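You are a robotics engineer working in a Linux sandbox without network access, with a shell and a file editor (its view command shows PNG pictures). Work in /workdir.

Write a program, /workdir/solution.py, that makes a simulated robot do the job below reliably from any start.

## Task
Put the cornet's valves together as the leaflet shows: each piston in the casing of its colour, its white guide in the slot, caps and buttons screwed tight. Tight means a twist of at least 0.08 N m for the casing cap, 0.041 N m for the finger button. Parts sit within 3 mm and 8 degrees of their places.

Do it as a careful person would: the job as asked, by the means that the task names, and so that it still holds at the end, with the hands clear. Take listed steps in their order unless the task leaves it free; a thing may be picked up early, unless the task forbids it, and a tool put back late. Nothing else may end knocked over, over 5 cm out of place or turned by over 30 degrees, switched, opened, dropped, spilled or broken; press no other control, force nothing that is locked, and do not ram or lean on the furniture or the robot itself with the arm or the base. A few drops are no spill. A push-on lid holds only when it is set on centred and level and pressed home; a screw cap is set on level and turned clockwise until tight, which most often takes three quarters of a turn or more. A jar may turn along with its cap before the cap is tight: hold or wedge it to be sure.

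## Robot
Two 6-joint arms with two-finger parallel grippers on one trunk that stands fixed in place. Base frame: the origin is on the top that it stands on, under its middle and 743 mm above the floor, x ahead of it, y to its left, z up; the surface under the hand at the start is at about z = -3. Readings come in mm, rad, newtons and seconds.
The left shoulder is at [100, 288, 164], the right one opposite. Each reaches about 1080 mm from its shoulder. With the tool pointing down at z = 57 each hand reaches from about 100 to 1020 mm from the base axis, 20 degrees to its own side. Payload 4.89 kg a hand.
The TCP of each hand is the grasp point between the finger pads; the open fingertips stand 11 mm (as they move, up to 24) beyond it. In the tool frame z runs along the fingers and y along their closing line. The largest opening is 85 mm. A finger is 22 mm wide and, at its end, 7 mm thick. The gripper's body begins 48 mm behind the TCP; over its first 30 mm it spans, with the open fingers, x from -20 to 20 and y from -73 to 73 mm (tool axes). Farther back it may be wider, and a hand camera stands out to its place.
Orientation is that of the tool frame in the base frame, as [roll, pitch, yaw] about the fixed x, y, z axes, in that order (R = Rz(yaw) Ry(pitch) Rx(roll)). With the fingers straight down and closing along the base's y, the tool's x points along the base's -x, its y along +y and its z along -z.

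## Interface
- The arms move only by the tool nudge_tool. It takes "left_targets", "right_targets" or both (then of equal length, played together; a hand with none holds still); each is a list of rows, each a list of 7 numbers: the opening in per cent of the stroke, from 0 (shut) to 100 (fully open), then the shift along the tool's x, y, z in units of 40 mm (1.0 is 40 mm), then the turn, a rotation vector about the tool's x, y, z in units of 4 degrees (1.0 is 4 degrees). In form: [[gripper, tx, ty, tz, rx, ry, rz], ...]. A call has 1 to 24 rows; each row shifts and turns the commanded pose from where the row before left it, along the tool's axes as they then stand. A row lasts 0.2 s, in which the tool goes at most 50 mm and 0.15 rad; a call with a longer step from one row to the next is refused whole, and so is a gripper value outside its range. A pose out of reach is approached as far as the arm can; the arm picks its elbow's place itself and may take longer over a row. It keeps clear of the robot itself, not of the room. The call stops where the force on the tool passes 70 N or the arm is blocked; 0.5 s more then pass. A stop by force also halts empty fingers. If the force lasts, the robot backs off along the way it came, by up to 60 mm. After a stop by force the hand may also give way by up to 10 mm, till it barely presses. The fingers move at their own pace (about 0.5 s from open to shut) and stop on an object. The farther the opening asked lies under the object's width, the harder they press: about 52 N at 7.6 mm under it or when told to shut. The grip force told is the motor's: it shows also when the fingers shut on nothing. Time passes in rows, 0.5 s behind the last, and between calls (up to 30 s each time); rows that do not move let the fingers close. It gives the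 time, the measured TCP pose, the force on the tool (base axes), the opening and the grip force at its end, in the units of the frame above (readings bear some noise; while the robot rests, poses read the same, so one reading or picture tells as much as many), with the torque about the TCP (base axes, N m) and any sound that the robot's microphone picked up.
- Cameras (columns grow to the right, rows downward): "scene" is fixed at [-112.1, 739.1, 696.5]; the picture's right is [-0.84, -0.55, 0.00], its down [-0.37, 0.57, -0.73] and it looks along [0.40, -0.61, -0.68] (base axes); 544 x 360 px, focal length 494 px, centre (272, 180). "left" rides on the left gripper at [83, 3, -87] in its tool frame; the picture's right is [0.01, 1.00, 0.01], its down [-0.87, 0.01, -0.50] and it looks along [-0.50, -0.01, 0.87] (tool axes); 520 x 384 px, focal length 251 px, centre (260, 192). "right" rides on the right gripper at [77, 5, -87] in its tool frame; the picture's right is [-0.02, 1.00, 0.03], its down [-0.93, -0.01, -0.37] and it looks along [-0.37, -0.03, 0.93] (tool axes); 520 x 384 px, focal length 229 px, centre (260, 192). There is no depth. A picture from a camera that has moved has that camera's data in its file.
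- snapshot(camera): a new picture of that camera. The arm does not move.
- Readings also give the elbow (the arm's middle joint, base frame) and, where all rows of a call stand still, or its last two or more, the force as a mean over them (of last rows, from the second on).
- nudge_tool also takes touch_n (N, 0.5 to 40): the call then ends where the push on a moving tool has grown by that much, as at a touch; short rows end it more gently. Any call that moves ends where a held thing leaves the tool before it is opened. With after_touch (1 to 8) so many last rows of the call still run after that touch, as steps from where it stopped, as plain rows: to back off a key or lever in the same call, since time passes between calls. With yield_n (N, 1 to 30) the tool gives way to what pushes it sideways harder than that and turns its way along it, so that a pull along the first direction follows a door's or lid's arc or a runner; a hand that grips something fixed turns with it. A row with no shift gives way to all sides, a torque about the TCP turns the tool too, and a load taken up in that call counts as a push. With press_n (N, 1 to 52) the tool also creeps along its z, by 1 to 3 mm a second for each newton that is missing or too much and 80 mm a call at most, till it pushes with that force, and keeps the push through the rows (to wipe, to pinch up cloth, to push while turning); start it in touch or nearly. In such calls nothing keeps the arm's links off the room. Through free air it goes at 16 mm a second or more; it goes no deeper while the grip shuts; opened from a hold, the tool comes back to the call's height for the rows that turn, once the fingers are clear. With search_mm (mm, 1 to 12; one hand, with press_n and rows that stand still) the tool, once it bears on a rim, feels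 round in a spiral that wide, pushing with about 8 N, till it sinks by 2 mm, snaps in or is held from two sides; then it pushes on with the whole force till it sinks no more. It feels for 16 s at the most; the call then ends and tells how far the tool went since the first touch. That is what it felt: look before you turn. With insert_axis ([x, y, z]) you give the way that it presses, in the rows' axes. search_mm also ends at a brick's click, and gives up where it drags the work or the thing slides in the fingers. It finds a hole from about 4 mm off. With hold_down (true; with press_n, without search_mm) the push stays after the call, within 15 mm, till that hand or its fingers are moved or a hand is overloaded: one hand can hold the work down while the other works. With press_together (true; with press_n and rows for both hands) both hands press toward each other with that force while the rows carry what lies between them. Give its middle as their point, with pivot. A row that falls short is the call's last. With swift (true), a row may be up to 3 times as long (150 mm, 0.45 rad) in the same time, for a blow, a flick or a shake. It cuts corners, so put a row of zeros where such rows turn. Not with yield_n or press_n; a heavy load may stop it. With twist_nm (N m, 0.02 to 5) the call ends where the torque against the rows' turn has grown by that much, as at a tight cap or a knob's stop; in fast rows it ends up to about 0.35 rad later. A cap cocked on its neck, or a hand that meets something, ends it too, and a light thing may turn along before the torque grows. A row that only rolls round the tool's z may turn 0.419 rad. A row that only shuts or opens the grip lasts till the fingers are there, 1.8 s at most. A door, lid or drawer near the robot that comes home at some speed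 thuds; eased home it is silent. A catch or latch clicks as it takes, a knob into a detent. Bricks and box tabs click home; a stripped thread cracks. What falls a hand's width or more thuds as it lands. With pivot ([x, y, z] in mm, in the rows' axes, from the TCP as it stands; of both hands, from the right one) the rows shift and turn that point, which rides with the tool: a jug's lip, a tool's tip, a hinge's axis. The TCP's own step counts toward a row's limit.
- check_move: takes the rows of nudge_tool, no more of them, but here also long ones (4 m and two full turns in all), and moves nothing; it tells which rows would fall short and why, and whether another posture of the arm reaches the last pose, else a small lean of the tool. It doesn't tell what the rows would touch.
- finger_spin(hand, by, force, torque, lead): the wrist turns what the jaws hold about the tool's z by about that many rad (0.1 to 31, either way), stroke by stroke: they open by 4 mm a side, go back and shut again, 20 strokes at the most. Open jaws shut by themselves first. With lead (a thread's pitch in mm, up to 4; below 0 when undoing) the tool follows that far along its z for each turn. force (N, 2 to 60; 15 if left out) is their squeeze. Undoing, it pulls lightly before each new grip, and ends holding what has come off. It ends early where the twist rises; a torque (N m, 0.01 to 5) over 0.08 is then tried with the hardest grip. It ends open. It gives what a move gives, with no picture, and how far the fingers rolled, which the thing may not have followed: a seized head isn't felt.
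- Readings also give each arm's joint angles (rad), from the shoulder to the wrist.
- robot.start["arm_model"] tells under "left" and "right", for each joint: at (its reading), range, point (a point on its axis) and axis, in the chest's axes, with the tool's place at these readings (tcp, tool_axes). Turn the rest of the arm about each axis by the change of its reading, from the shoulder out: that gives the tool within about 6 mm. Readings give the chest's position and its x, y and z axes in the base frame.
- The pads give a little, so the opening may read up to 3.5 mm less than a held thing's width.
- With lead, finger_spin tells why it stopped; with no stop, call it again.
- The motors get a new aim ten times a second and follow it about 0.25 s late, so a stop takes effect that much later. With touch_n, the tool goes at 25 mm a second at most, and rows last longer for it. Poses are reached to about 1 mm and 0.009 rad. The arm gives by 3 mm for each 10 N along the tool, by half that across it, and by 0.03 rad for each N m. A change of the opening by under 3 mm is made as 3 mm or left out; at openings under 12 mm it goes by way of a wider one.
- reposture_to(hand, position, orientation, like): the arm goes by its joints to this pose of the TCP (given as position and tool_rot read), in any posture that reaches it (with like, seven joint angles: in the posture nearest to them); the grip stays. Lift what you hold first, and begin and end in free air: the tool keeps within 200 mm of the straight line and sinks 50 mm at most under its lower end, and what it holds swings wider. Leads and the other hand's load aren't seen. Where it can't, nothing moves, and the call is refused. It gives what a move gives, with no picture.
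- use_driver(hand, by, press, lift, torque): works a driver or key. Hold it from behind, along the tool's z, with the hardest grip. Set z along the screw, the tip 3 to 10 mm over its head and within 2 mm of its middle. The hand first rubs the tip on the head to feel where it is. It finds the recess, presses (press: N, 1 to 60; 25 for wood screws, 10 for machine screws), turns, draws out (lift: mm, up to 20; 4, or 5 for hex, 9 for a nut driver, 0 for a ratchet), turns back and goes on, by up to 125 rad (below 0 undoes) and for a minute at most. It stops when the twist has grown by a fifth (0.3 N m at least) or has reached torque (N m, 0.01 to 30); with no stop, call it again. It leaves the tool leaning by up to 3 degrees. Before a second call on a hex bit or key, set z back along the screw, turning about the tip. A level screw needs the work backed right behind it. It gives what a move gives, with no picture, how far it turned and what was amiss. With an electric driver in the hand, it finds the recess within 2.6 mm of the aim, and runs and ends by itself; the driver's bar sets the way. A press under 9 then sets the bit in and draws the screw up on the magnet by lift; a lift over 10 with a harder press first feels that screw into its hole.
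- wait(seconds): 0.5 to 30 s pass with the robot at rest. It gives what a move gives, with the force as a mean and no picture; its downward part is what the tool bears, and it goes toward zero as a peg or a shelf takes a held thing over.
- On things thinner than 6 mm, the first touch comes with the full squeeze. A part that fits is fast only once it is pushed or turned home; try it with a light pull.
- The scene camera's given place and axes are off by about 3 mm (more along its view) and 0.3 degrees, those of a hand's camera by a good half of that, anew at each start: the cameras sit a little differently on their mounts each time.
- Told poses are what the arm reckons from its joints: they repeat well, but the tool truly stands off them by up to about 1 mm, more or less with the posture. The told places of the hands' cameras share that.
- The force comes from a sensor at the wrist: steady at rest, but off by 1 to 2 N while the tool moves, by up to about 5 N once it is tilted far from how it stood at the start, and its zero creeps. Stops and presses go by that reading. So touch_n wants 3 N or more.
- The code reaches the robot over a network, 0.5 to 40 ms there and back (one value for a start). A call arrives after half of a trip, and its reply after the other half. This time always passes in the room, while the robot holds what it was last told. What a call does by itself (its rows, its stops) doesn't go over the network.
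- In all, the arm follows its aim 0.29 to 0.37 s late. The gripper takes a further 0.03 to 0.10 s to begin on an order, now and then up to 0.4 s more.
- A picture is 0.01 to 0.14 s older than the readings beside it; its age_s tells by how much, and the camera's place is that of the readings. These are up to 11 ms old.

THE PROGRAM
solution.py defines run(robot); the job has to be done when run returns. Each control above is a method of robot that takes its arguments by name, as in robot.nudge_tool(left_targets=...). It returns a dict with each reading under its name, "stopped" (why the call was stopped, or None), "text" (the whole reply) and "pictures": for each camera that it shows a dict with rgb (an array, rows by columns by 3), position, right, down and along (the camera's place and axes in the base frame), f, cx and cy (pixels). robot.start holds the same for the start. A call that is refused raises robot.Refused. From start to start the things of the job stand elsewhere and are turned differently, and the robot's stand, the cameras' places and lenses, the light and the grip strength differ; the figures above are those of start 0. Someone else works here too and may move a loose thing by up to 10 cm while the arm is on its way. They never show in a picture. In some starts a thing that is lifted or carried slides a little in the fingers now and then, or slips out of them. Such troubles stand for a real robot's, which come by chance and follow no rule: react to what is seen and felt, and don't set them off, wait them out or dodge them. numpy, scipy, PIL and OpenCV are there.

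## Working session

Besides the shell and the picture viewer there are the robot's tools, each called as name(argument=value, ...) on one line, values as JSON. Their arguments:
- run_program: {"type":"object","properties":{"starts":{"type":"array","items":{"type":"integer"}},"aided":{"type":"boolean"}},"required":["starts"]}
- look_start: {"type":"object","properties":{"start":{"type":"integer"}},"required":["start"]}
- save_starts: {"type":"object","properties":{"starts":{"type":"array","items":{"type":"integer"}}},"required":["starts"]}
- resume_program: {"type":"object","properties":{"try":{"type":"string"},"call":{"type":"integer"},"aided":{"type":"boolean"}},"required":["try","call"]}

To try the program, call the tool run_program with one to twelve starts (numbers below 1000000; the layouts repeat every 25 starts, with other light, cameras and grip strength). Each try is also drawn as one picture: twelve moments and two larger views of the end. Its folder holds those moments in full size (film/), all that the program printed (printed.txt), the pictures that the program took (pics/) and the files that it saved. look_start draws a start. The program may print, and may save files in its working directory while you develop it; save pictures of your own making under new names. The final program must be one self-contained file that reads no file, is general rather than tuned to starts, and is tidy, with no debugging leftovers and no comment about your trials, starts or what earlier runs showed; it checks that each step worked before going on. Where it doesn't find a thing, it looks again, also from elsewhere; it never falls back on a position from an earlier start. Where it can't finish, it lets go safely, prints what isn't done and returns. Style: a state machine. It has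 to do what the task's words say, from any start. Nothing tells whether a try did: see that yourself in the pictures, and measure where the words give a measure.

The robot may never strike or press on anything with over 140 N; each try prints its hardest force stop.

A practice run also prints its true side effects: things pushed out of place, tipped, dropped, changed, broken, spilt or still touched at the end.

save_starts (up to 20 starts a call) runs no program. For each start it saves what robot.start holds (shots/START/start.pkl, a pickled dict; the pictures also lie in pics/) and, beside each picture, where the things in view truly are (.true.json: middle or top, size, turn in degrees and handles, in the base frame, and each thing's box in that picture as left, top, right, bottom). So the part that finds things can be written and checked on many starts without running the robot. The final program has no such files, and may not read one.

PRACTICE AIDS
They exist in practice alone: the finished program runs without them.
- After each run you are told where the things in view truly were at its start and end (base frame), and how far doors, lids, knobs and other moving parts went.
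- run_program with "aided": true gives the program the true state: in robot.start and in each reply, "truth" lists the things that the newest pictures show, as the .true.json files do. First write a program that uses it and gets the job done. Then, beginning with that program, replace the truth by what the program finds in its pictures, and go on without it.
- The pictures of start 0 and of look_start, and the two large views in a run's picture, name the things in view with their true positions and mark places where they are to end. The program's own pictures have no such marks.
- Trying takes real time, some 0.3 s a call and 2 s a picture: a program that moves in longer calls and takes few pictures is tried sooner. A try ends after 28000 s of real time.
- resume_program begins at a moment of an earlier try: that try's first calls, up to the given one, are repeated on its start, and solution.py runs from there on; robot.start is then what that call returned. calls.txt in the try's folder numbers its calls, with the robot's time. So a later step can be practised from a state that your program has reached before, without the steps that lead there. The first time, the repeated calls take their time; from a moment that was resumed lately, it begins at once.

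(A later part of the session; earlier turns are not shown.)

View /workdir/dev/m.png

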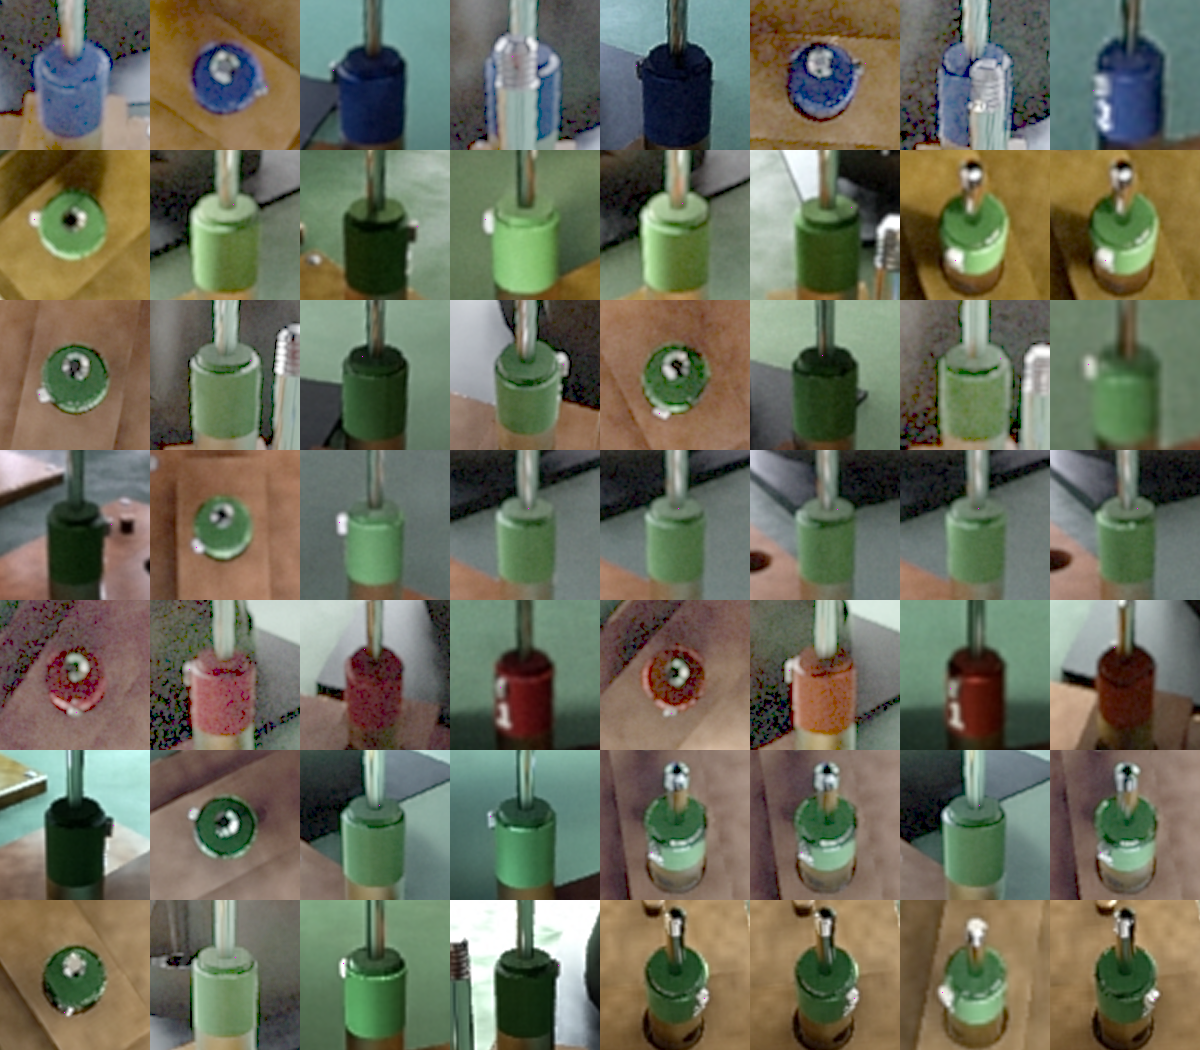

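```bash
cd /workdir && wc -l dev/src/*.py && cat dev/mk.sh && cat dev/src/a_geometry.py dev/src/b_robot_model.py
```

```text
   207 dev/src/a_geometry.py
    88 dev/src/b_robot_model.py
   256 dev/src/c_bench.py
   119 dev/src/d_views.py
   257 dev/src/e_fixtures.py
   195 dev/src/f_parts.py
   332 dev/src/m_arm.py
   171 dev/src/n_plans.py
   171 dev/src/p_fitting.py
   344 dev/src/z_job.py
  2140 total
#!/bin/bash
# mk.sh [job pickle to resume from]
cd /workdir; cat dev/src/*.py dev/aid.py > solution.py
[ -n "$1" ] && python3 -c "
import sys,zlib,base64; print('import zlib,base64; RESUME=zlib.decompress(base64.b64decode(%r)); G[\"n\"]=%d'%(base64.b64encode(zlib.compress(open('$1','rb').read())),int('$1'[-8:-4])))" >> solution.py
python3 -m pyflakes solution.py 2>/dev/null | grep -v "redefinition" ; python3 -m py_compile solution.py
"""Puts the three valves of a cornet together: springs, pistons, caps, finger buttons.

Lengths are in mm and in the base frame. Measures of the cornet and its parts are nominal; they are
multiplied by the size factor that is measured on the cornet. The state machine is at the end.
"""
import collections
import contextlib
import enum
import functools
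import itertools
import math
from dataclasses import dataclass, field, replace

import cv2
import numpy as np
from scipy import ndimage
from scipy.optimize import least_squares
from scipy.sparse.csgraph import dijkstra
from scipy.spatial.transform import Rotation

# ---------------------------------------------------------------------------------------- geometry

EX, EY, UP = np.eye(3)
POINTING_DOWN = np.diag([-1.0, 1.0, -1.0])


def norm(v):
    return np.sqrt(np.einsum("...i,...i", v, v))


def dot(a, b):
    return np.einsum("...i,...i", a, b)


def unit(v):
    v = np.asarray(v, float)
    return v / np.maximum(norm(v), 1e-9)[..., None]


def wrap(degrees):
    return (degrees + 180.0) % 360.0 - 180.0


def turn(axis, degrees):
    """Rotation matrix, or matrices, about an axis."""
    vector = np.radians(degrees)[..., None] * np.asarray(axis, float)
    return Rotation.from_rotvec(vector.reshape(-1, 3)).as_matrix().reshape(*vector.shape, 3)


def heading(degrees):
    angle = np.radians(degrees)
    return np.stack([np.cos(angle), np.sin(angle), 0 * angle], -1)


def bearing(v):
    return np.degrees(np.arctan2(v[..., 1], v[..., 0]))


def angle_between(a, b):
    return np.degrees(np.arccos(np.clip(dot(unit(a), unit(b)), -1, 1)))


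def across(axis):
    """Two unit vectors at right angles to an axis and to each other."""
    first = unit(np.cross(axis, [0.31, 0.52, 0.43]))
    return first, np.cross(axis, first)


def axes_round(axis, way):
    """Axes whose z is the axis and whose x is turned toward the way."""
    side = unit(np.cross(axis, way))
    return np.stack([np.cross(side, axis), side, axis + 0 * side], -1)


def tool_axes(yaw, pitch=0.0, roll=0.0):
    """The tool pointing down, its camera looking toward yaw; pitch tips the fingers that way."""
    return turn(UP, yaw) @ turn(-EY, pitch) @ turn(EX, roll) @ POINTING_DOWN


@dataclass(frozen=True)
class Pose:
    """A rigid placement, or an array of them."""
    p: np.ndarray
    R: np.ndarray

    def __getitem__(self, index):
        return Pose(self.p[index], self.R[index])

    def __len__(self):
        return len(self.p)

    @staticmethod
    def stack(poses):
        return Pose(np.concatenate([q.p.reshape(-1, 3) for q in poses]),
                    np.concatenate([q.R.reshape(-1, 3, 3) for q in poses]))

    @staticmethod
    def putting(local, target, axes):
        """The pose with these axes that puts a point of its own frame on the target."""
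        p = target - np.einsum("...ij,...j", axes, np.asarray(local, float))
        return Pose(p, np.broadcast_to(axes, (*p.shape, 3)).copy())

    def shifted(self, by):
        return Pose.putting(np.zeros(3), self.p + by, self.R)

    def backed(self, distance):
        return self.shifted(-distance * self.R[..., 2])

    def out(self, points):
        """Points of this frame in the base frame."""
        points = np.asarray(points, float)
        return points @ np.swapaxes(self.R, -1, -2) + (self.p[..., None, :] if points.ndim > 1 else self.p)

    def into(self, points):
        return (points - self.p) @ self.R

    def turn_to(self, other):
        """The rotation vector, in degrees and in this frame, that leads to the other's axes."""
        return np.degrees(Rotation.from_matrix(self.R.T @ other.R).as_rotvec())

    def toward(self, other, share):
        spin = Rotation.from_rotvec(share * np.radians(self.turn_to(other)))
        return Pose(self.p + share * (other.p - self.p), self.R @ spin.as_matrix())


def line_between(a, b, step=20.0, step_degrees=6.0):
    """Poses along the straight way from a to b, without a."""
    count = max(1, math.ceil(norm(b.p - a.p) / step), math.ceil(norm(a.turn_to(b)) / step_degrees))
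    return a.toward(b, np.arange(1, count + 1)[:, None] / count)


class Solid:
    """A convex body, with the corners of its hull and the signed distance of points from it."""

    def bounds(self):
        return np.array([self.hull.min(0), self.hull.max(0)])


class Box(Solid):
    def __init__(self, frame, low, high):
        low, high = np.asarray(low, float), np.asarray(high, float)
        self.frame = Pose(frame.out((low + high) / 2), frame.R)
        self.half = (high - low) / 2
        self.hull = frame.out(list(itertools.product(*zip(low, high))))

    def distance(self, points):
        over = np.abs(self.frame.into(points)) - self.half
        return norm(np.maximum(over, 0)) + np.minimum(over.max(-1), 0)


class Cone(Solid):
    """A cylinder or cone with flat ends."""

    def __init__(self, start, end, radius, end_radius=None):
        self.start, end = np.asarray(start, float), np.asarray(end, float)
        self.axis, self.length = unit(end - self.start), norm(end - self.start)
        self.radius = radius
        end_radius = radius if end_radius is None else end_radius
        self.slope = (end_radius - radius) / self.length
        ring = heading(np.arange(0, 360, 22.5))[:, :2] @ np.array(across(self.axis))
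        self.hull = np.r_[self.start + radius * ring, end + end_radius * ring]

    def distance(self, points):
        offset = points - self.start
        along = offset @ self.axis
        radial = np.sqrt(np.maximum(dot(offset, offset) - along ** 2, 0))
        side = (radial - self.radius - self.slope * np.clip(along, 0, self.length)) / math.hypot(1, self.slope)
        ends = np.maximum(-along, along - self.length)
        return np.hypot(np.maximum(side, 0), np.maximum(ends, 0)) + np.minimum(np.maximum(side, ends), 0)


def distance_to(solids, points, far=90.0):
    """Distance of each point from the nearest solid, exact up to far."""
    flat = points.reshape(-1, 3)
    x, y, z = np.ascontiguousarray(flat.T)
    nearest = np.full(len(flat), far)
    bounds = np.reshape([solid.bounds for solid in solids], (-1, 2, 3)) + [[-far], [far]]
    in_range = ((bounds[:, 0] < flat.max(0, initial=-np.inf)) & (bounds[:, 1] > flat.min(0, initial=np.inf))).all(-1)
    for solid, (low, high) in itertools.compress(zip(solids, bounds), in_range):
        near = np.flatnonzero((z < high[2]) & (z > low[2]) & (x > low[0]) & (x < high[0]) & (y > low[1]) & (y < high[1]))
        if len(near):
            nearest[near] = np.minimum(nearest[near], solid.distance(flat[near]))
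    return nearest.reshape(points.shape[:-1])


def distance_to_segment(points, start, end):
    way = end - start
    share = np.clip(dot(points - start, way) / dot(way, way), 0, 1)
    return norm(points - start - share[..., None] * way)


def maximise(score, mean, spread, rounds=8, samples=200):
    """Cross-entropy search; score takes rows of parameters. Gives the best row and its score."""
    rng = np.random.default_rng(0)
    mean, root = np.array(mean, float), np.diag(np.array(spread, float))
    best, best_score = mean, -np.inf
    for _ in range(rounds):
        rows = mean + rng.standard_normal((samples, len(mean))) @ root.T
        rows[0], rows[1] = mean, best
        scores = score(rows)
        order = np.argsort(-scores)[:max(8, samples // 10)]
        best, best_score = rows[order[0]], scores[order[0]]
        offsets = rows[order] - (mean + rows[order].mean(0)) / 2
        mean = rows[order].mean(0)
        root = np.linalg.cholesky(0.9 * offsets.T @ offsets / len(order) + 0.1 * root @ root.T + 1e-12 * np.eye(len(mean)))
    return best, float(best_score)


# ------------------------------------------------------------------------------------- robot model

SIDES = {"left": 1, "right": -1}
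UPPER_ARM, FOREARM, WRIST_ASIDE, WRIST_LINK, TOOL_LENGTH = 425.0, 392.0, 134.0, 100.0, 242.0
JOINT_LOW = np.array([-2.9, -1.6, 0.3, -1.1, 0.35, -3.0])
JOINT_HIGH = np.array([2.9, 1.9, 2.82, 4.7, 2.8, 3.0])
JOINT_STEP = math.radians(0.1)
FULL_OPENING = 85.0
PAD_HALF_WIDTH = 11.0
MAST = (np.array([0.0, 0.0, 70.0]), np.array([-175.0, 0.0, 860.0]), 22)
CAMERA_PLACE = np.array([80.0, 3.0, -87.0])


def arm_base(side):
    return np.array([60.0, 420.0 * side, 164.0])


def joint_angles(side, tool):
    """Inverse kinematics with the elbow up; NaN where a pose is out of reach."""
    z, x = tool.R[..., 2], tool.R[..., 0]
    wrist = tool.p - TOOL_LENGTH * z - arm_base(side)
    with np.errstate(invalid="ignore"):
        swing = bearing(wrist) + side * np.degrees(np.arcsin(WRIST_ASIDE / norm(wrist[..., :2])))
        ahead = heading(swing)
        inward = -side * np.cross(UP, ahead)
        link = unit(side * np.cross(inward, z))
        reach = wrist - WRIST_LINK * link
        a, c = dot(reach, ahead), reach[..., 2]
        elbow = np.arccos((a * a + c * c - UPPER_ARM ** 2 - FOREARM ** 2) / (2 * UPPER_ARM * FOREARM))
    shoulder = np.arctan2(a, c) - np.arctan2(FOREARM * np.sin(elbow), UPPER_ARM + FOREARM * np.cos(elbow))
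    bend = shoulder + elbow - np.arctan2(-link[..., 2], dot(link, ahead))
    roll = -side * np.arctan2(dot(np.cross(-link, x), z), dot(-link, x))
    return np.stack([-side * np.radians(swing), shoulder, elbow, bend, np.arccos(np.clip(dot(z, inward), -1, 1)), roll], -1)


def arm_shape(side, joints):
    """Forward kinematics: the tool's pose, and the links as (start, end, radius) from the base out."""
    swing, shoulder, elbow, bend, tip, roll = np.moveaxis(joints[..., None], -2, 0)
    ahead = heading(np.degrees(-side * swing[..., 0]))
    inward = -side * np.cross(UP, ahead)
    base = arm_base(side) + 0 * ahead
    knee = base + UPPER_ARM * (np.sin(shoulder) * ahead + np.cos(shoulder) * UP)
    cuff = knee + FOREARM * (np.sin(shoulder + elbow) * ahead + np.cos(shoulder + elbow) * UP)
    link = np.cos(shoulder + elbow - bend) * ahead - np.sin(shoulder + elbow - bend) * UP
    wrist = cuff + WRIST_ASIDE * inward + WRIST_LINK * link
    z = np.cos(tip) * inward + np.sin(tip) * side * np.cross(link, inward)
    x = -np.cos(roll) * link + side * np.sin(roll) * np.cross(z, link)
    links = [(base - 170 * UP, base + 20 * UP, 62), (base + 38 * inward, base + 158 * inward, 52),
             (base + 138 * inward, knee + 138 * inward, 55), (knee + 27 * inward, knee + 150 * inward, 58),
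             (knee + 7 * inward, cuff + 7 * inward, 45), (cuff - 13 * inward, cuff + 127 * inward, 50),
             (wrist - 120 * link, wrist, 42), (wrist - 20 * z, wrist + 70 * z, 42), (wrist + 130 * z + 30 * x, wrist + 200 * z, 85)]
    return Pose(wrist + TOOL_LENGTH * z, np.stack([x, np.cross(z, x), z], -1)), links


def fingertip(opening):
    """How far the fingertips stand beyond the TCP."""
    return math.sqrt(57.15 ** 2 - (opening / 2 - 5.1) ** 2) - 32.2


def beads(start, end, radius, count):
    """Spheres (x, y, z, radius) along a line."""
    share = np.linspace(0, 1, count)[:, None]
    centres = np.asarray(start, float)[..., None, :] * (1 - share) + np.asarray(end, float)[..., None, :] * share
    return np.concatenate([centres, np.full((*centres.shape[:-1], 1), float(radius))], -1)


def finger_pieces(opening):
    """The convex pieces of both fingers, each as spheres in the tool frame; the pads come first."""
    y, tip = opening / 2, fingertip(opening)
    pad = [beads((-PAD_HALF_WIDTH, y + back, tip - up), (PAD_HALF_WIDTH, y + back, tip - up), 0, 3 if up else 5)
           for back in (0, 7.3) for up in (0, 8, 18, 36)]
    pad_back = [beads((x, y + 9, tip - 11), (x, y + 10, tip - 40), 4.5, 4) for x in (-5, 5)]
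    knuckle = [beads((x, y + 10, tip - 43), (x, y + 25, tip - 48), 7, 2) for x in (-8, 8)]
    outer = [beads((x, y + 25, tip - 48), (x, 52 + y / 3, -66 - y / 3), 8, 4) for x in (-7, 7)]
    inner = [beads((x, y + 8, tip - 44), (x, 13, -80), 7, 3) for x in (-13, 13)]
    return [np.concatenate(piece) * [1, sign, 1, 1] for piece in (pad, pad_back, knuckle, outer, inner) for sign in (1, -1)]


HAND_BODY = np.concatenate([
    beads((0, -24, -70), (0, 24, -70), 22, 3), beads((0, 0, -108), (0, 0, -135), 41, 2),
    beads((-41, -5, -98), (-41, 5, -110), 19, 2), beads((45, 0, -104), (55, 0, -102), 16, 2),
    beads((80, -10, -101), (80, 14, -101), 26, 2)])


def hand_spheres(opening):
    return np.concatenate([*finger_pieces(opening), HAND_BODY])
```

```bash
cd /workdir && cat dev/src/c_bench.py dev/src/d_views.py
```

```text
# ------------------------------------------------------------------------------ things on the bench

@dataclass(frozen=True)
class Kind:
    name: str
    sections: tuple         # (from, to, radius) along the axis, from the foot; the fingers take the last
    bite: float             # how far the fingertips then reach below the part's top
    seat: float             # height of the foot over the casing's rim when it is fitted
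    rings: tuple            # (height, radius, weight) of the circles that show as edges
    plain: tuple = ()       # (height, radius) of circles on faces without any edge
    chance: float = 0.0     # the evidence for it that clutter gives
    twist: float = 0.0      # N m that count as tight
    rests: tuple = (0, 90, 180)     # the tilts with which it stays on a flat top

    @property
    def height(self):
        return self.sections[-1][1]


STEM_TOP = 25.9
SPRING = Kind("spring", ((0, 36, 7.4),), bite=11, seat=STEM_TOP - 130,
              rings=((0, 7.3, 1), (36, 7.3, 1)), chance=2)
PISTON = Kind("piston", ((0, 64, 8.3), (64, 94, 2.3)), bite=28, seat=STEM_TOP - 94,
              rings=((0, 8.3, 1), (45.5, 8.3, 1), (64, 7.8, 1), (94, 2, 2)), plain=((52, 8.3), (57, 8.3)))
CAP = Kind("cap", ((0, 10, 12.6),), bite=7.5, seat=-5,
           rings=((0, 12.6, 1), (0, 10.7, 0.5), (8, 12.6, 0.6), (10, 10.7, 1), (10, 2.6, 3)), plain=((10, 6.7),),
           chance=10, twist=0.08)
BUTTON = Kind("button", ((0, 6, 4.2), (6, 14, 8.5)), bite=8.5, seat=STEM_TOP - 3.6,
              rings=((0, 4.1, 1), (0, 2, 1), (6, 8.4, 1), (14, 7.6, 1.3)), plain=((14, 3.5),),
              twist=0.041, rests=(0, 52, 90, 180))
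ORDER = (SPRING, PISTON, CAP, BUTTON)
SMALL_KINDS = (SPRING, CAP, BUTTON)
CONVINCING = 9.0
HUES = {"red": 35, "green": 135, "blue": -108}

CASING_PLACES, RIM_HEIGHT, BORE, NECK = (27.0, 0.0, -27.0), 133.5, 9.1, 10.7
SLOT = 180.0                # the way that the casings' slots face, from the cornet's x
GUIDE_RADIUS, GUIDE_HEIGHTS = 10.2, (58.5, 60.0, 61.5, 63.0)
RACK_PLACES, RACK_FLOOR = (-55.0, 0.0, 55.0), 12.0
CORNET_BOARD = ((-60, -180, 0), (60, 180, 12))
RACK_BOARD = ((-95, -93, 0), (95, 37, 8))
TRAY_BOARD = ((-95, -65, 0), (95, 65, 8))
CORNET_BLOCKS = (((-29, -45, 11), (29, 45, 37)), ((21, -125, 11), (50, -105, 76)))
RACK_PEGS, TRAY_PEGS = ((-60, 4.5, 13),), ((30, 9.3, 3), (-30, 4.5, 10))    # rows of three: y, radius, height
RACK_BLOCK = ((-80, -16, 7), (80, 16, 35))
RACK_LEDGES = tuple(((start, -16, 7), (end, 16, 35)) for start, end in ((-80, -64), (-46, -9), (9, 46), (64, 80)))
CORNET_TUBES = (
    ((-24, 178, 96, 13), (-24, 165, 96, 12), (-24, 150, 96, 7), (-23, -122, 96, 6), (-23, -139, 88, 6),
     (-23, -145, 73, 6), (-23, -145, 56, 6), (-23, -138, 41, 6), (-23, -122, 35, 6), (-22, -88, 35, 6),
     (-10, -66, 38, 6), (0, -50, 43, 6), (0, -38, 44, 6)),
    ((0, -38, 57, 6), (0, -111, 57, 6), (0, -119, 67, 6), (0, -111, 77, 6), (0, -38, 77, 6)),
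    ((0, 38, 57, 6), (0, 81, 57, 6), (0, 89, 67, 6), (0, 81, 77, 6), (0, 38, 77, 6)),
    ((-10, 0, 57, 6), (-33, 0, 57, 6), (-41, 0, 67, 6), (-33, 0, 77, 6), (-10, 0, 77, 6)),
    ((0, 38, 44, 6), (4, 52, 41, 6), (20, 70, 35, 6), (31, 92, 33, 6), (35, 114, 33, 6.5), (35, 130, 39, 6.5),
     (36, 135, 52, 6.5), (36, 135, 70, 6.5), (36, 129, 84, 6.5), (36, 114, 89, 6.5), (36, 0, 89, 8.5),
     (36, -70, 89, 11.5), (36, -110, 89, 15.5), (36, -140, 89, 22), (36, -161, 89, 31), (36, -174, 89, 43),
     (36, -184, 89, 61)))
LEAFLET_HALF = (210.0, 148.5)
BASE_FRAME = Pose(np.zeros(3), np.eye(3))
UNEXPLORED = (((130, -150, 0), (390, 150, 190)), ((390, -400, 0), (760, 400, 270)))     # avoided until it is seen


@dataclass(frozen=True, eq=False)
class Part:
    kind: Kind
    size: float
    centre: np.ndarray
    axis: np.ndarray = field(default_factory=UP.copy)   # from the foot to the top
    colour: str = None
    guide: np.ndarray = None                            # the way that a piston's guide points
    strength: float = math.inf                          # how strongly the pictures speak for it
    examined: bool = False

    def at(self, height):
        """The point of the axis at a nominal height over the foot."""
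        return self.centre + (height - self.kind.height / 2) * self.size * self.axis

    @property
    def top(self):
        return self.at(self.kind.height)

    @property
    def width(self):
        return 2 * self.kind.sections[-1][2] * self.size

    @property
    def tilt(self):
        return float(angle_between(self.axis, UP))

    @property
    def credit(self):
        return self.strength + 1.5 * CONVINCING * self.examined

    @property
    def is_sure(self):
        return self.credit > 2 * CONVINCING

    def solids(self):
        return [Cone(self.at(low), self.at(high), radius * self.size) for low, high, radius in self.kind.sections]

    def spheres(self):
        return np.pad(np.concatenate([solid.hull[::2] for solid in self.solids]), ((0, 0), (0, 1)))

    def overlaps(self, other):
        return min(solid.distance(a.centre) for a, b in ((self, other), (other, self)) for solid in b.solids) < 6

    def straightened(self):
        """What is nearly upright or nearly level is taken to be so."""
        tilt = 90 * round(self.tilt / 90)
        if abs(self.tilt - tilt) > min(8, 250 / self.kind.height):
            return self
        return replace(self, axis=unit(self.axis * ([1, 1, 0] if tilt == 90 else UP)))

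    def between_pads(self):
        """A part in the tool frame, as the closing pads centre and align it."""
        return replace(self, centre=self.centre * [1, 0, 1], axis=unit(self.axis * [1, 0, 1]))

    def seen_from(self, pose):
        guide = None if self.guide is None else self.guide @ pose.R
        return replace(self, centre=pose.into(self.centre), axis=self.axis @ pose.R, guide=guide)

    def carried_by(self, pose):
        guide = None if self.guide is None else pose.R @ self.guide
        return replace(self, centre=pose.out(self.centre), axis=pose.R @ self.axis, guide=guide)


@dataclass(frozen=True)
class Fixture:
    """Something screwed to the table: its origin on the table, its turn and its size factor."""
    origin: np.ndarray
    yaw: float
    size: float = 1.0

    @property
    def frame(self):
        return Pose(self.origin, turn(UP, self.yaw))

    def at(self, points):
        return self.frame.out(np.asarray(points, float) * self.size)

    def box(self, corners):
        return Box(self.frame, *(np.array(corners, float) * self.size))

    def cone(self, start, end):
        return Cone(self.at(start[:3]), self.at(end[:3]), start[3] * self.size, end[3] * self.size)


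@dataclass(eq=False)
class Valve:
    place: float            # along the cornet
    colour: str
    parts: list = field(default_factory=list)

    @property
    def lacks(self):
        return ORDER[len(self.parts):]

    def at(self, cornet, height):
        """The point of the casing's axis at a nominal height over its rim."""
        return cornet.at((0, self.place, RIM_HEIGHT + height))

    def fill(self, cornet):
        """Takes the next part to be in its seat."""
        kind = self.lacks[0]
        self.parts.append(Part(kind, cornet.size, self.at(cornet, kind.seat + kind.height / 2), colour=self.colour,
                               guide=heading(cornet.yaw + SLOT) if kind is PISTON else None))


class Bench:
    """What is known of the table and of everything that stands on it."""

    def __init__(self):
        self.level = -5.0
        self.leaflet = None     # pose of the printed face: x to the left, y up the sheet, z out of its back
        self.cornet = self.rack = self.tray = None
        self.parts = []         # the loose ones, and guesses at them
        self.valves = []
        self.fixed = self.fixed_things()

    @property
    def size(self):
        return self.cornet.size

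    def settle(self, cornet):
        """Takes the table's height and the size factor from the exactly measured cornet."""
        self.cornet, self.level = cornet, cornet.origin[2]
        self.rack = Fixture(np.r_[self.rack.origin[:2], self.level], self.rack.yaw, cornet.size)
        self.tray = Fixture(np.r_[self.tray.origin[:2], self.level], self.tray.yaw)
        self.fixed = self.fixed_things()

    def boards(self):
        boards = ((self.cornet, CORNET_BOARD), (self.rack, RACK_BOARD), (self.tray, TRAY_BOARD))
        return [fixture.box(corners) for fixture, corners in boards if fixture]

    def uprights(self):
        """The fixed things that stand up from the table and the boards."""
        solids = [Cone((0, 0, -10), (0, 0, 100), 54), Cone(*MAST)]
        if self.leaflet is not None:
            width, height = LEAFLET_HALF
            floor = Pose(self.leaflet.p * [1, 1, 0] + self.level * UP, turn(UP, bearing(self.leaflet.R[:, 1])))
            solids += [Box(self.leaflet, (-width - 3, -height - 3, -2), (width + 3, height + 3, 10)),
                       Box(floor, (0, -width, 0), (130, width, 150))]
        if self.cornet:
            solids += [self.cornet.box(block) for block in CORNET_BLOCKS]
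            solids += [self.cornet.cone(a, b) for tube in CORNET_TUBES for a, b in zip(tube, tube[1:])]
            for y in CASING_PLACES:
                solids += [self.cornet.cone((0, y, 37, 12), (0, y, RIM_HEIGHT - 7, 11.7)),
                           self.cornet.cone((0, y, RIM_HEIGHT - 7, NECK), (0, y, RIM_HEIGHT, NECK))]
        if self.rack:
            solids.append(self.rack.box(RACK_BLOCK))
        return solids

    def pegs(self):
        """The pegs and screw heads on the boards."""
        solids = []
        for fixture, (low, high), rows in ((self.cornet, CORNET_BOARD, ()), (self.rack, RACK_BOARD, RACK_PEGS), (self.tray, TRAY_BOARD, TRAY_PEGS)):
            pegs = [(x, *row) for x in RACK_PLACES for row in rows]
            pegs += [(x, y, 3.3, 2) for x in (low[0] + 7.5, high[0] - 7.5) for y in (low[1] + 7.5, high[1] - 7.5)]
            solids += [fixture.cone((x, y, high[2], r), (x, y, high[2] + height, r)) for x, y, r, height in pegs if fixture]
        return solids

    def fixed_things(self):
        table = Box(BASE_FRAME, (-900, -1500, -400), (1500, 1500, self.level))
        unexplored = [] if self.cornet else [Box(BASE_FRAME, *corners) for corners in UNEXPLORED]
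        return [table] + self.boards() + self.uprights() + self.pegs() + unexplored

    def sure_parts(self):
        return [part for part in self.parts if part.is_sure] + [part for valve in self.valves for part in valve.parts]

    def count(self, kind):
        return sum(part.kind is kind for part in self.sure_parts())

    @property
    def lacks_piston(self):
        return self.count(PISTON) < len(self.valves)

    def racked_pistons(self):
        return [Part(PISTON, self.size, self.rack.at((x, 0, RACK_FLOOR + PISTON.height / 2))) for x in RACK_PLACES]

    def solids(self, without=None):
        return self.fixed + [solid for part in self.sure_parts() if part is not without for solid in part.solids]

    def note(self, part, instead_of=None):
        """Takes a loose part in the place of whatever was thought to be there."""
        self.parts = [other for other in self.parts if other is not instead_of and not other.overlaps(part)] + [part]

    def floor(self, points):
        """Height of the table, the board or the ledge between the rack's holes under each point."""
        heights = np.full(points.shape[:-1], self.level)
        for board in self.boards() + [self.rack.box(ledge) for ledge in RACK_LEDGES]:
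            on_it = (np.abs(board.frame.into(points))[..., :2] < board.half[:2]).all(-1)
            heights = np.where(on_it, board.bounds[1, 2], heights)
        return heights


# ---------------------------------------------------------------------------------------- pictures

class View:
    """A picture of a hand camera. Its mount error is shared by all pictures of that camera."""

    def __init__(self, picture, tool, opening, mount_error, arms):
        self.rgb = np.ascontiguousarray(picture["rgb"], np.uint8)
        self.told = Pose(np.array(picture["position"], float), np.array([picture[key] for key in ("right", "down", "along")]).T)
        self.focal, self.middle = picture["f"], np.array([picture["cx"], picture["cy"]]) - 0.5
        self.tool, self.opening, self.mount_error, self.arms = tool, opening, mount_error, arms
        logs = np.log(self.rgb.astype(np.float32) + 12)
        self.shade = logs.mean(-1)
        self.tint = logs @ np.array([[0.707, 0.408], [-0.707, 0.408], [0, -0.816]], np.float32)

    def sharp_edges(self):
        colour = np.dstack([self.shade, 0.8 * blur(self.tint, 1)])
        tensor = edge_tensor(colour - 0.5 * blur(colour, 3), 0.6)
        strength = tensor[..., :1] + tensor[..., 2:]
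        scale = strength ** 2 + (0.025 + 2.2 * np.percentile(strength[:200], 30)) ** 2
        uu, uv, vv = np.moveaxis(blur(tensor * strength / scale, 2), -1, 0)
        tensor *= strength / (scale + 0.5 * blur(strength, 3)[..., None] ** 2)
        channels = np.dstack([tensor, uu + vv - np.hypot(uu - vv, 2 * uv), np.ones_like(uu)])
        return np.float16(channels * self.past_hand[..., None])

    @functools.lru_cache(12)
    def edges(self, smear):
        """For each pixel: its edge as a tensor of strength 0 to 1, how tangled the edges round it are, and 1 if it is free."""
        return blur(self.sharp_edges, smear) if smear else np.float32(self.sharp_edges)

    @property
    def camera(self):
        error = self.mount_error
        return Pose(self.told.p + self.tool.R @ error[:3], self.told.R @ Rotation.from_rotvec(error[3:]).as_matrix())

    def project(self, points):
        local = self.camera.into(points)
        return local[..., :2] / np.maximum(local[..., 2:], 1e-3) * self.focal + self.middle

    def sample(self, image, points):
        """The image's values where these points appear; 0 outside it."""
        return read_pixels(image, self.project(points))

    def read_edges(self, edges, points, ways):
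        """At each point: the strength of the edge along its way, that of any edge, and the map's other channels."""
        camera = self.camera
        x, y, z = np.moveaxis(camera.into(points), -1, 0).astype(np.float32)
        a, b, c = np.moveaxis(ways @ camera.R, -1, 0).astype(np.float32)
        u, v = a * z - x * c, b * z - y * c
        pixels = np.stack([x, y], -1) * (self.focal / np.maximum(z, 1))[..., None] + np.float32(self.middle)
        uu, uv, vv, *others = np.moveaxis(read_pixels(edges, pixels), -1, 0)
        return (uu * v * v - 2 * uv * u * v + vv * u * u) / (u * u + v * v + 1e-6), uu + vv, *others

    def covered(self, hulls, grow):
        """The pixels that convex things cover."""
        mask, camera = np.zeros(self.rgb.shape[:2], np.uint8), self.camera
        for hull in hulls:
            local = camera.into(hull)
            front, back = local[local[:, 2] > 8], local[local[:, 2] <= 8, None]
            if len(front):
                cut = front + (back - front) * (front[:, 2:] - 8) / (front[:, 2:] - back[..., 2:])
                local = np.r_[front, cut.reshape(-1, 3)]
                outline = cv2.convexHull(np.rint(local[:, :2] / local[:, 2:] * self.focal + self.middle).astype(np.int32))
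                cv2.fillConvexPoly(mask, outline, 1)
        return cv2.dilate(mask, disc(grow)) > 0

    def past_hand(self):
        """1 where the camera's own hand is not in the picture."""
        corners = np.array(list(itertools.product((-0.8, 0.8), repeat=3)))
        hand = [self.tool.out((piece[:, None, :3] + piece[:, None, 3:] * corners).reshape(-1, 3))
                for piece in finger_pieces(self.opening) + [HAND_BODY[:3]]]
        return np.float32(~self.covered(hand, 5))

    def clear_of(self, solids=()):
        """1 where neither the robot nor one of the solids is in the picture."""
        return self.past_hand * ~(self.covered([link.hull for link in self.arms], 5) | self.covered([solid.hull for solid in solids], 2))


def read_pixels(image, pixels):
    flat = np.clip(pixels.reshape(-1, 2), -9, 9999).astype(np.float32)
    rows = np.pad(flat, ((0, -len(flat) % 1024), (0, 0))).reshape(-1, 1024, 2)
    values = cv2.remap(image, rows, None, cv2.INTER_LINEAR)
    return values.reshape(-1, *image.shape[2:])[:len(flat)].reshape(pixels.shape[:-1] + image.shape[2:])


def edge_tensor(channels, sigma):
    """For each pixel, the direction of its edge as a tensor (uu, uv, vv) whose trace is the edge's strength."""
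    dv, du = np.gradient(blur(channels, sigma).reshape(channels.shape), axis=(0, 1))
    tensor = np.dstack([dot(du, du), dot(du, dv), dot(dv, dv)])
    return tensor / np.sqrt(tensor[..., :1] + tensor[..., 2:] + 1e-6)


def disc(radius):
    span = np.arange(-int(radius), int(radius) + 1)
    return (np.hypot(span, span[:, None]) <= radius + 0.3).astype(np.uint8)


def blur(image, sigma):
    return cv2.GaussianBlur(np.asarray(image, np.float32), (0, 0), sigma)


def grid(xs, ys, z=0.0):
    x, y = np.meshgrid(xs, ys, indexing="ij")
    return np.stack([x, y, np.full(x.shape, float(z))], -1)


def border(low, high, step):
    """Points round a rectangle, and the outward direction at each."""
    points, outward = [], []
    for axis, sign in itertools.product((0, 1), (-1, 1)):
        for along in np.arange(low[1 - axis] + step / 2, high[1 - axis], step):
            point = np.zeros(3)
            point[axis], point[1 - axis] = (high if sign > 0 else low)[axis], along
            points.append(point)
            outward.append(sign * np.eye(3)[axis])
    return np.array(points), np.array(outward)
```

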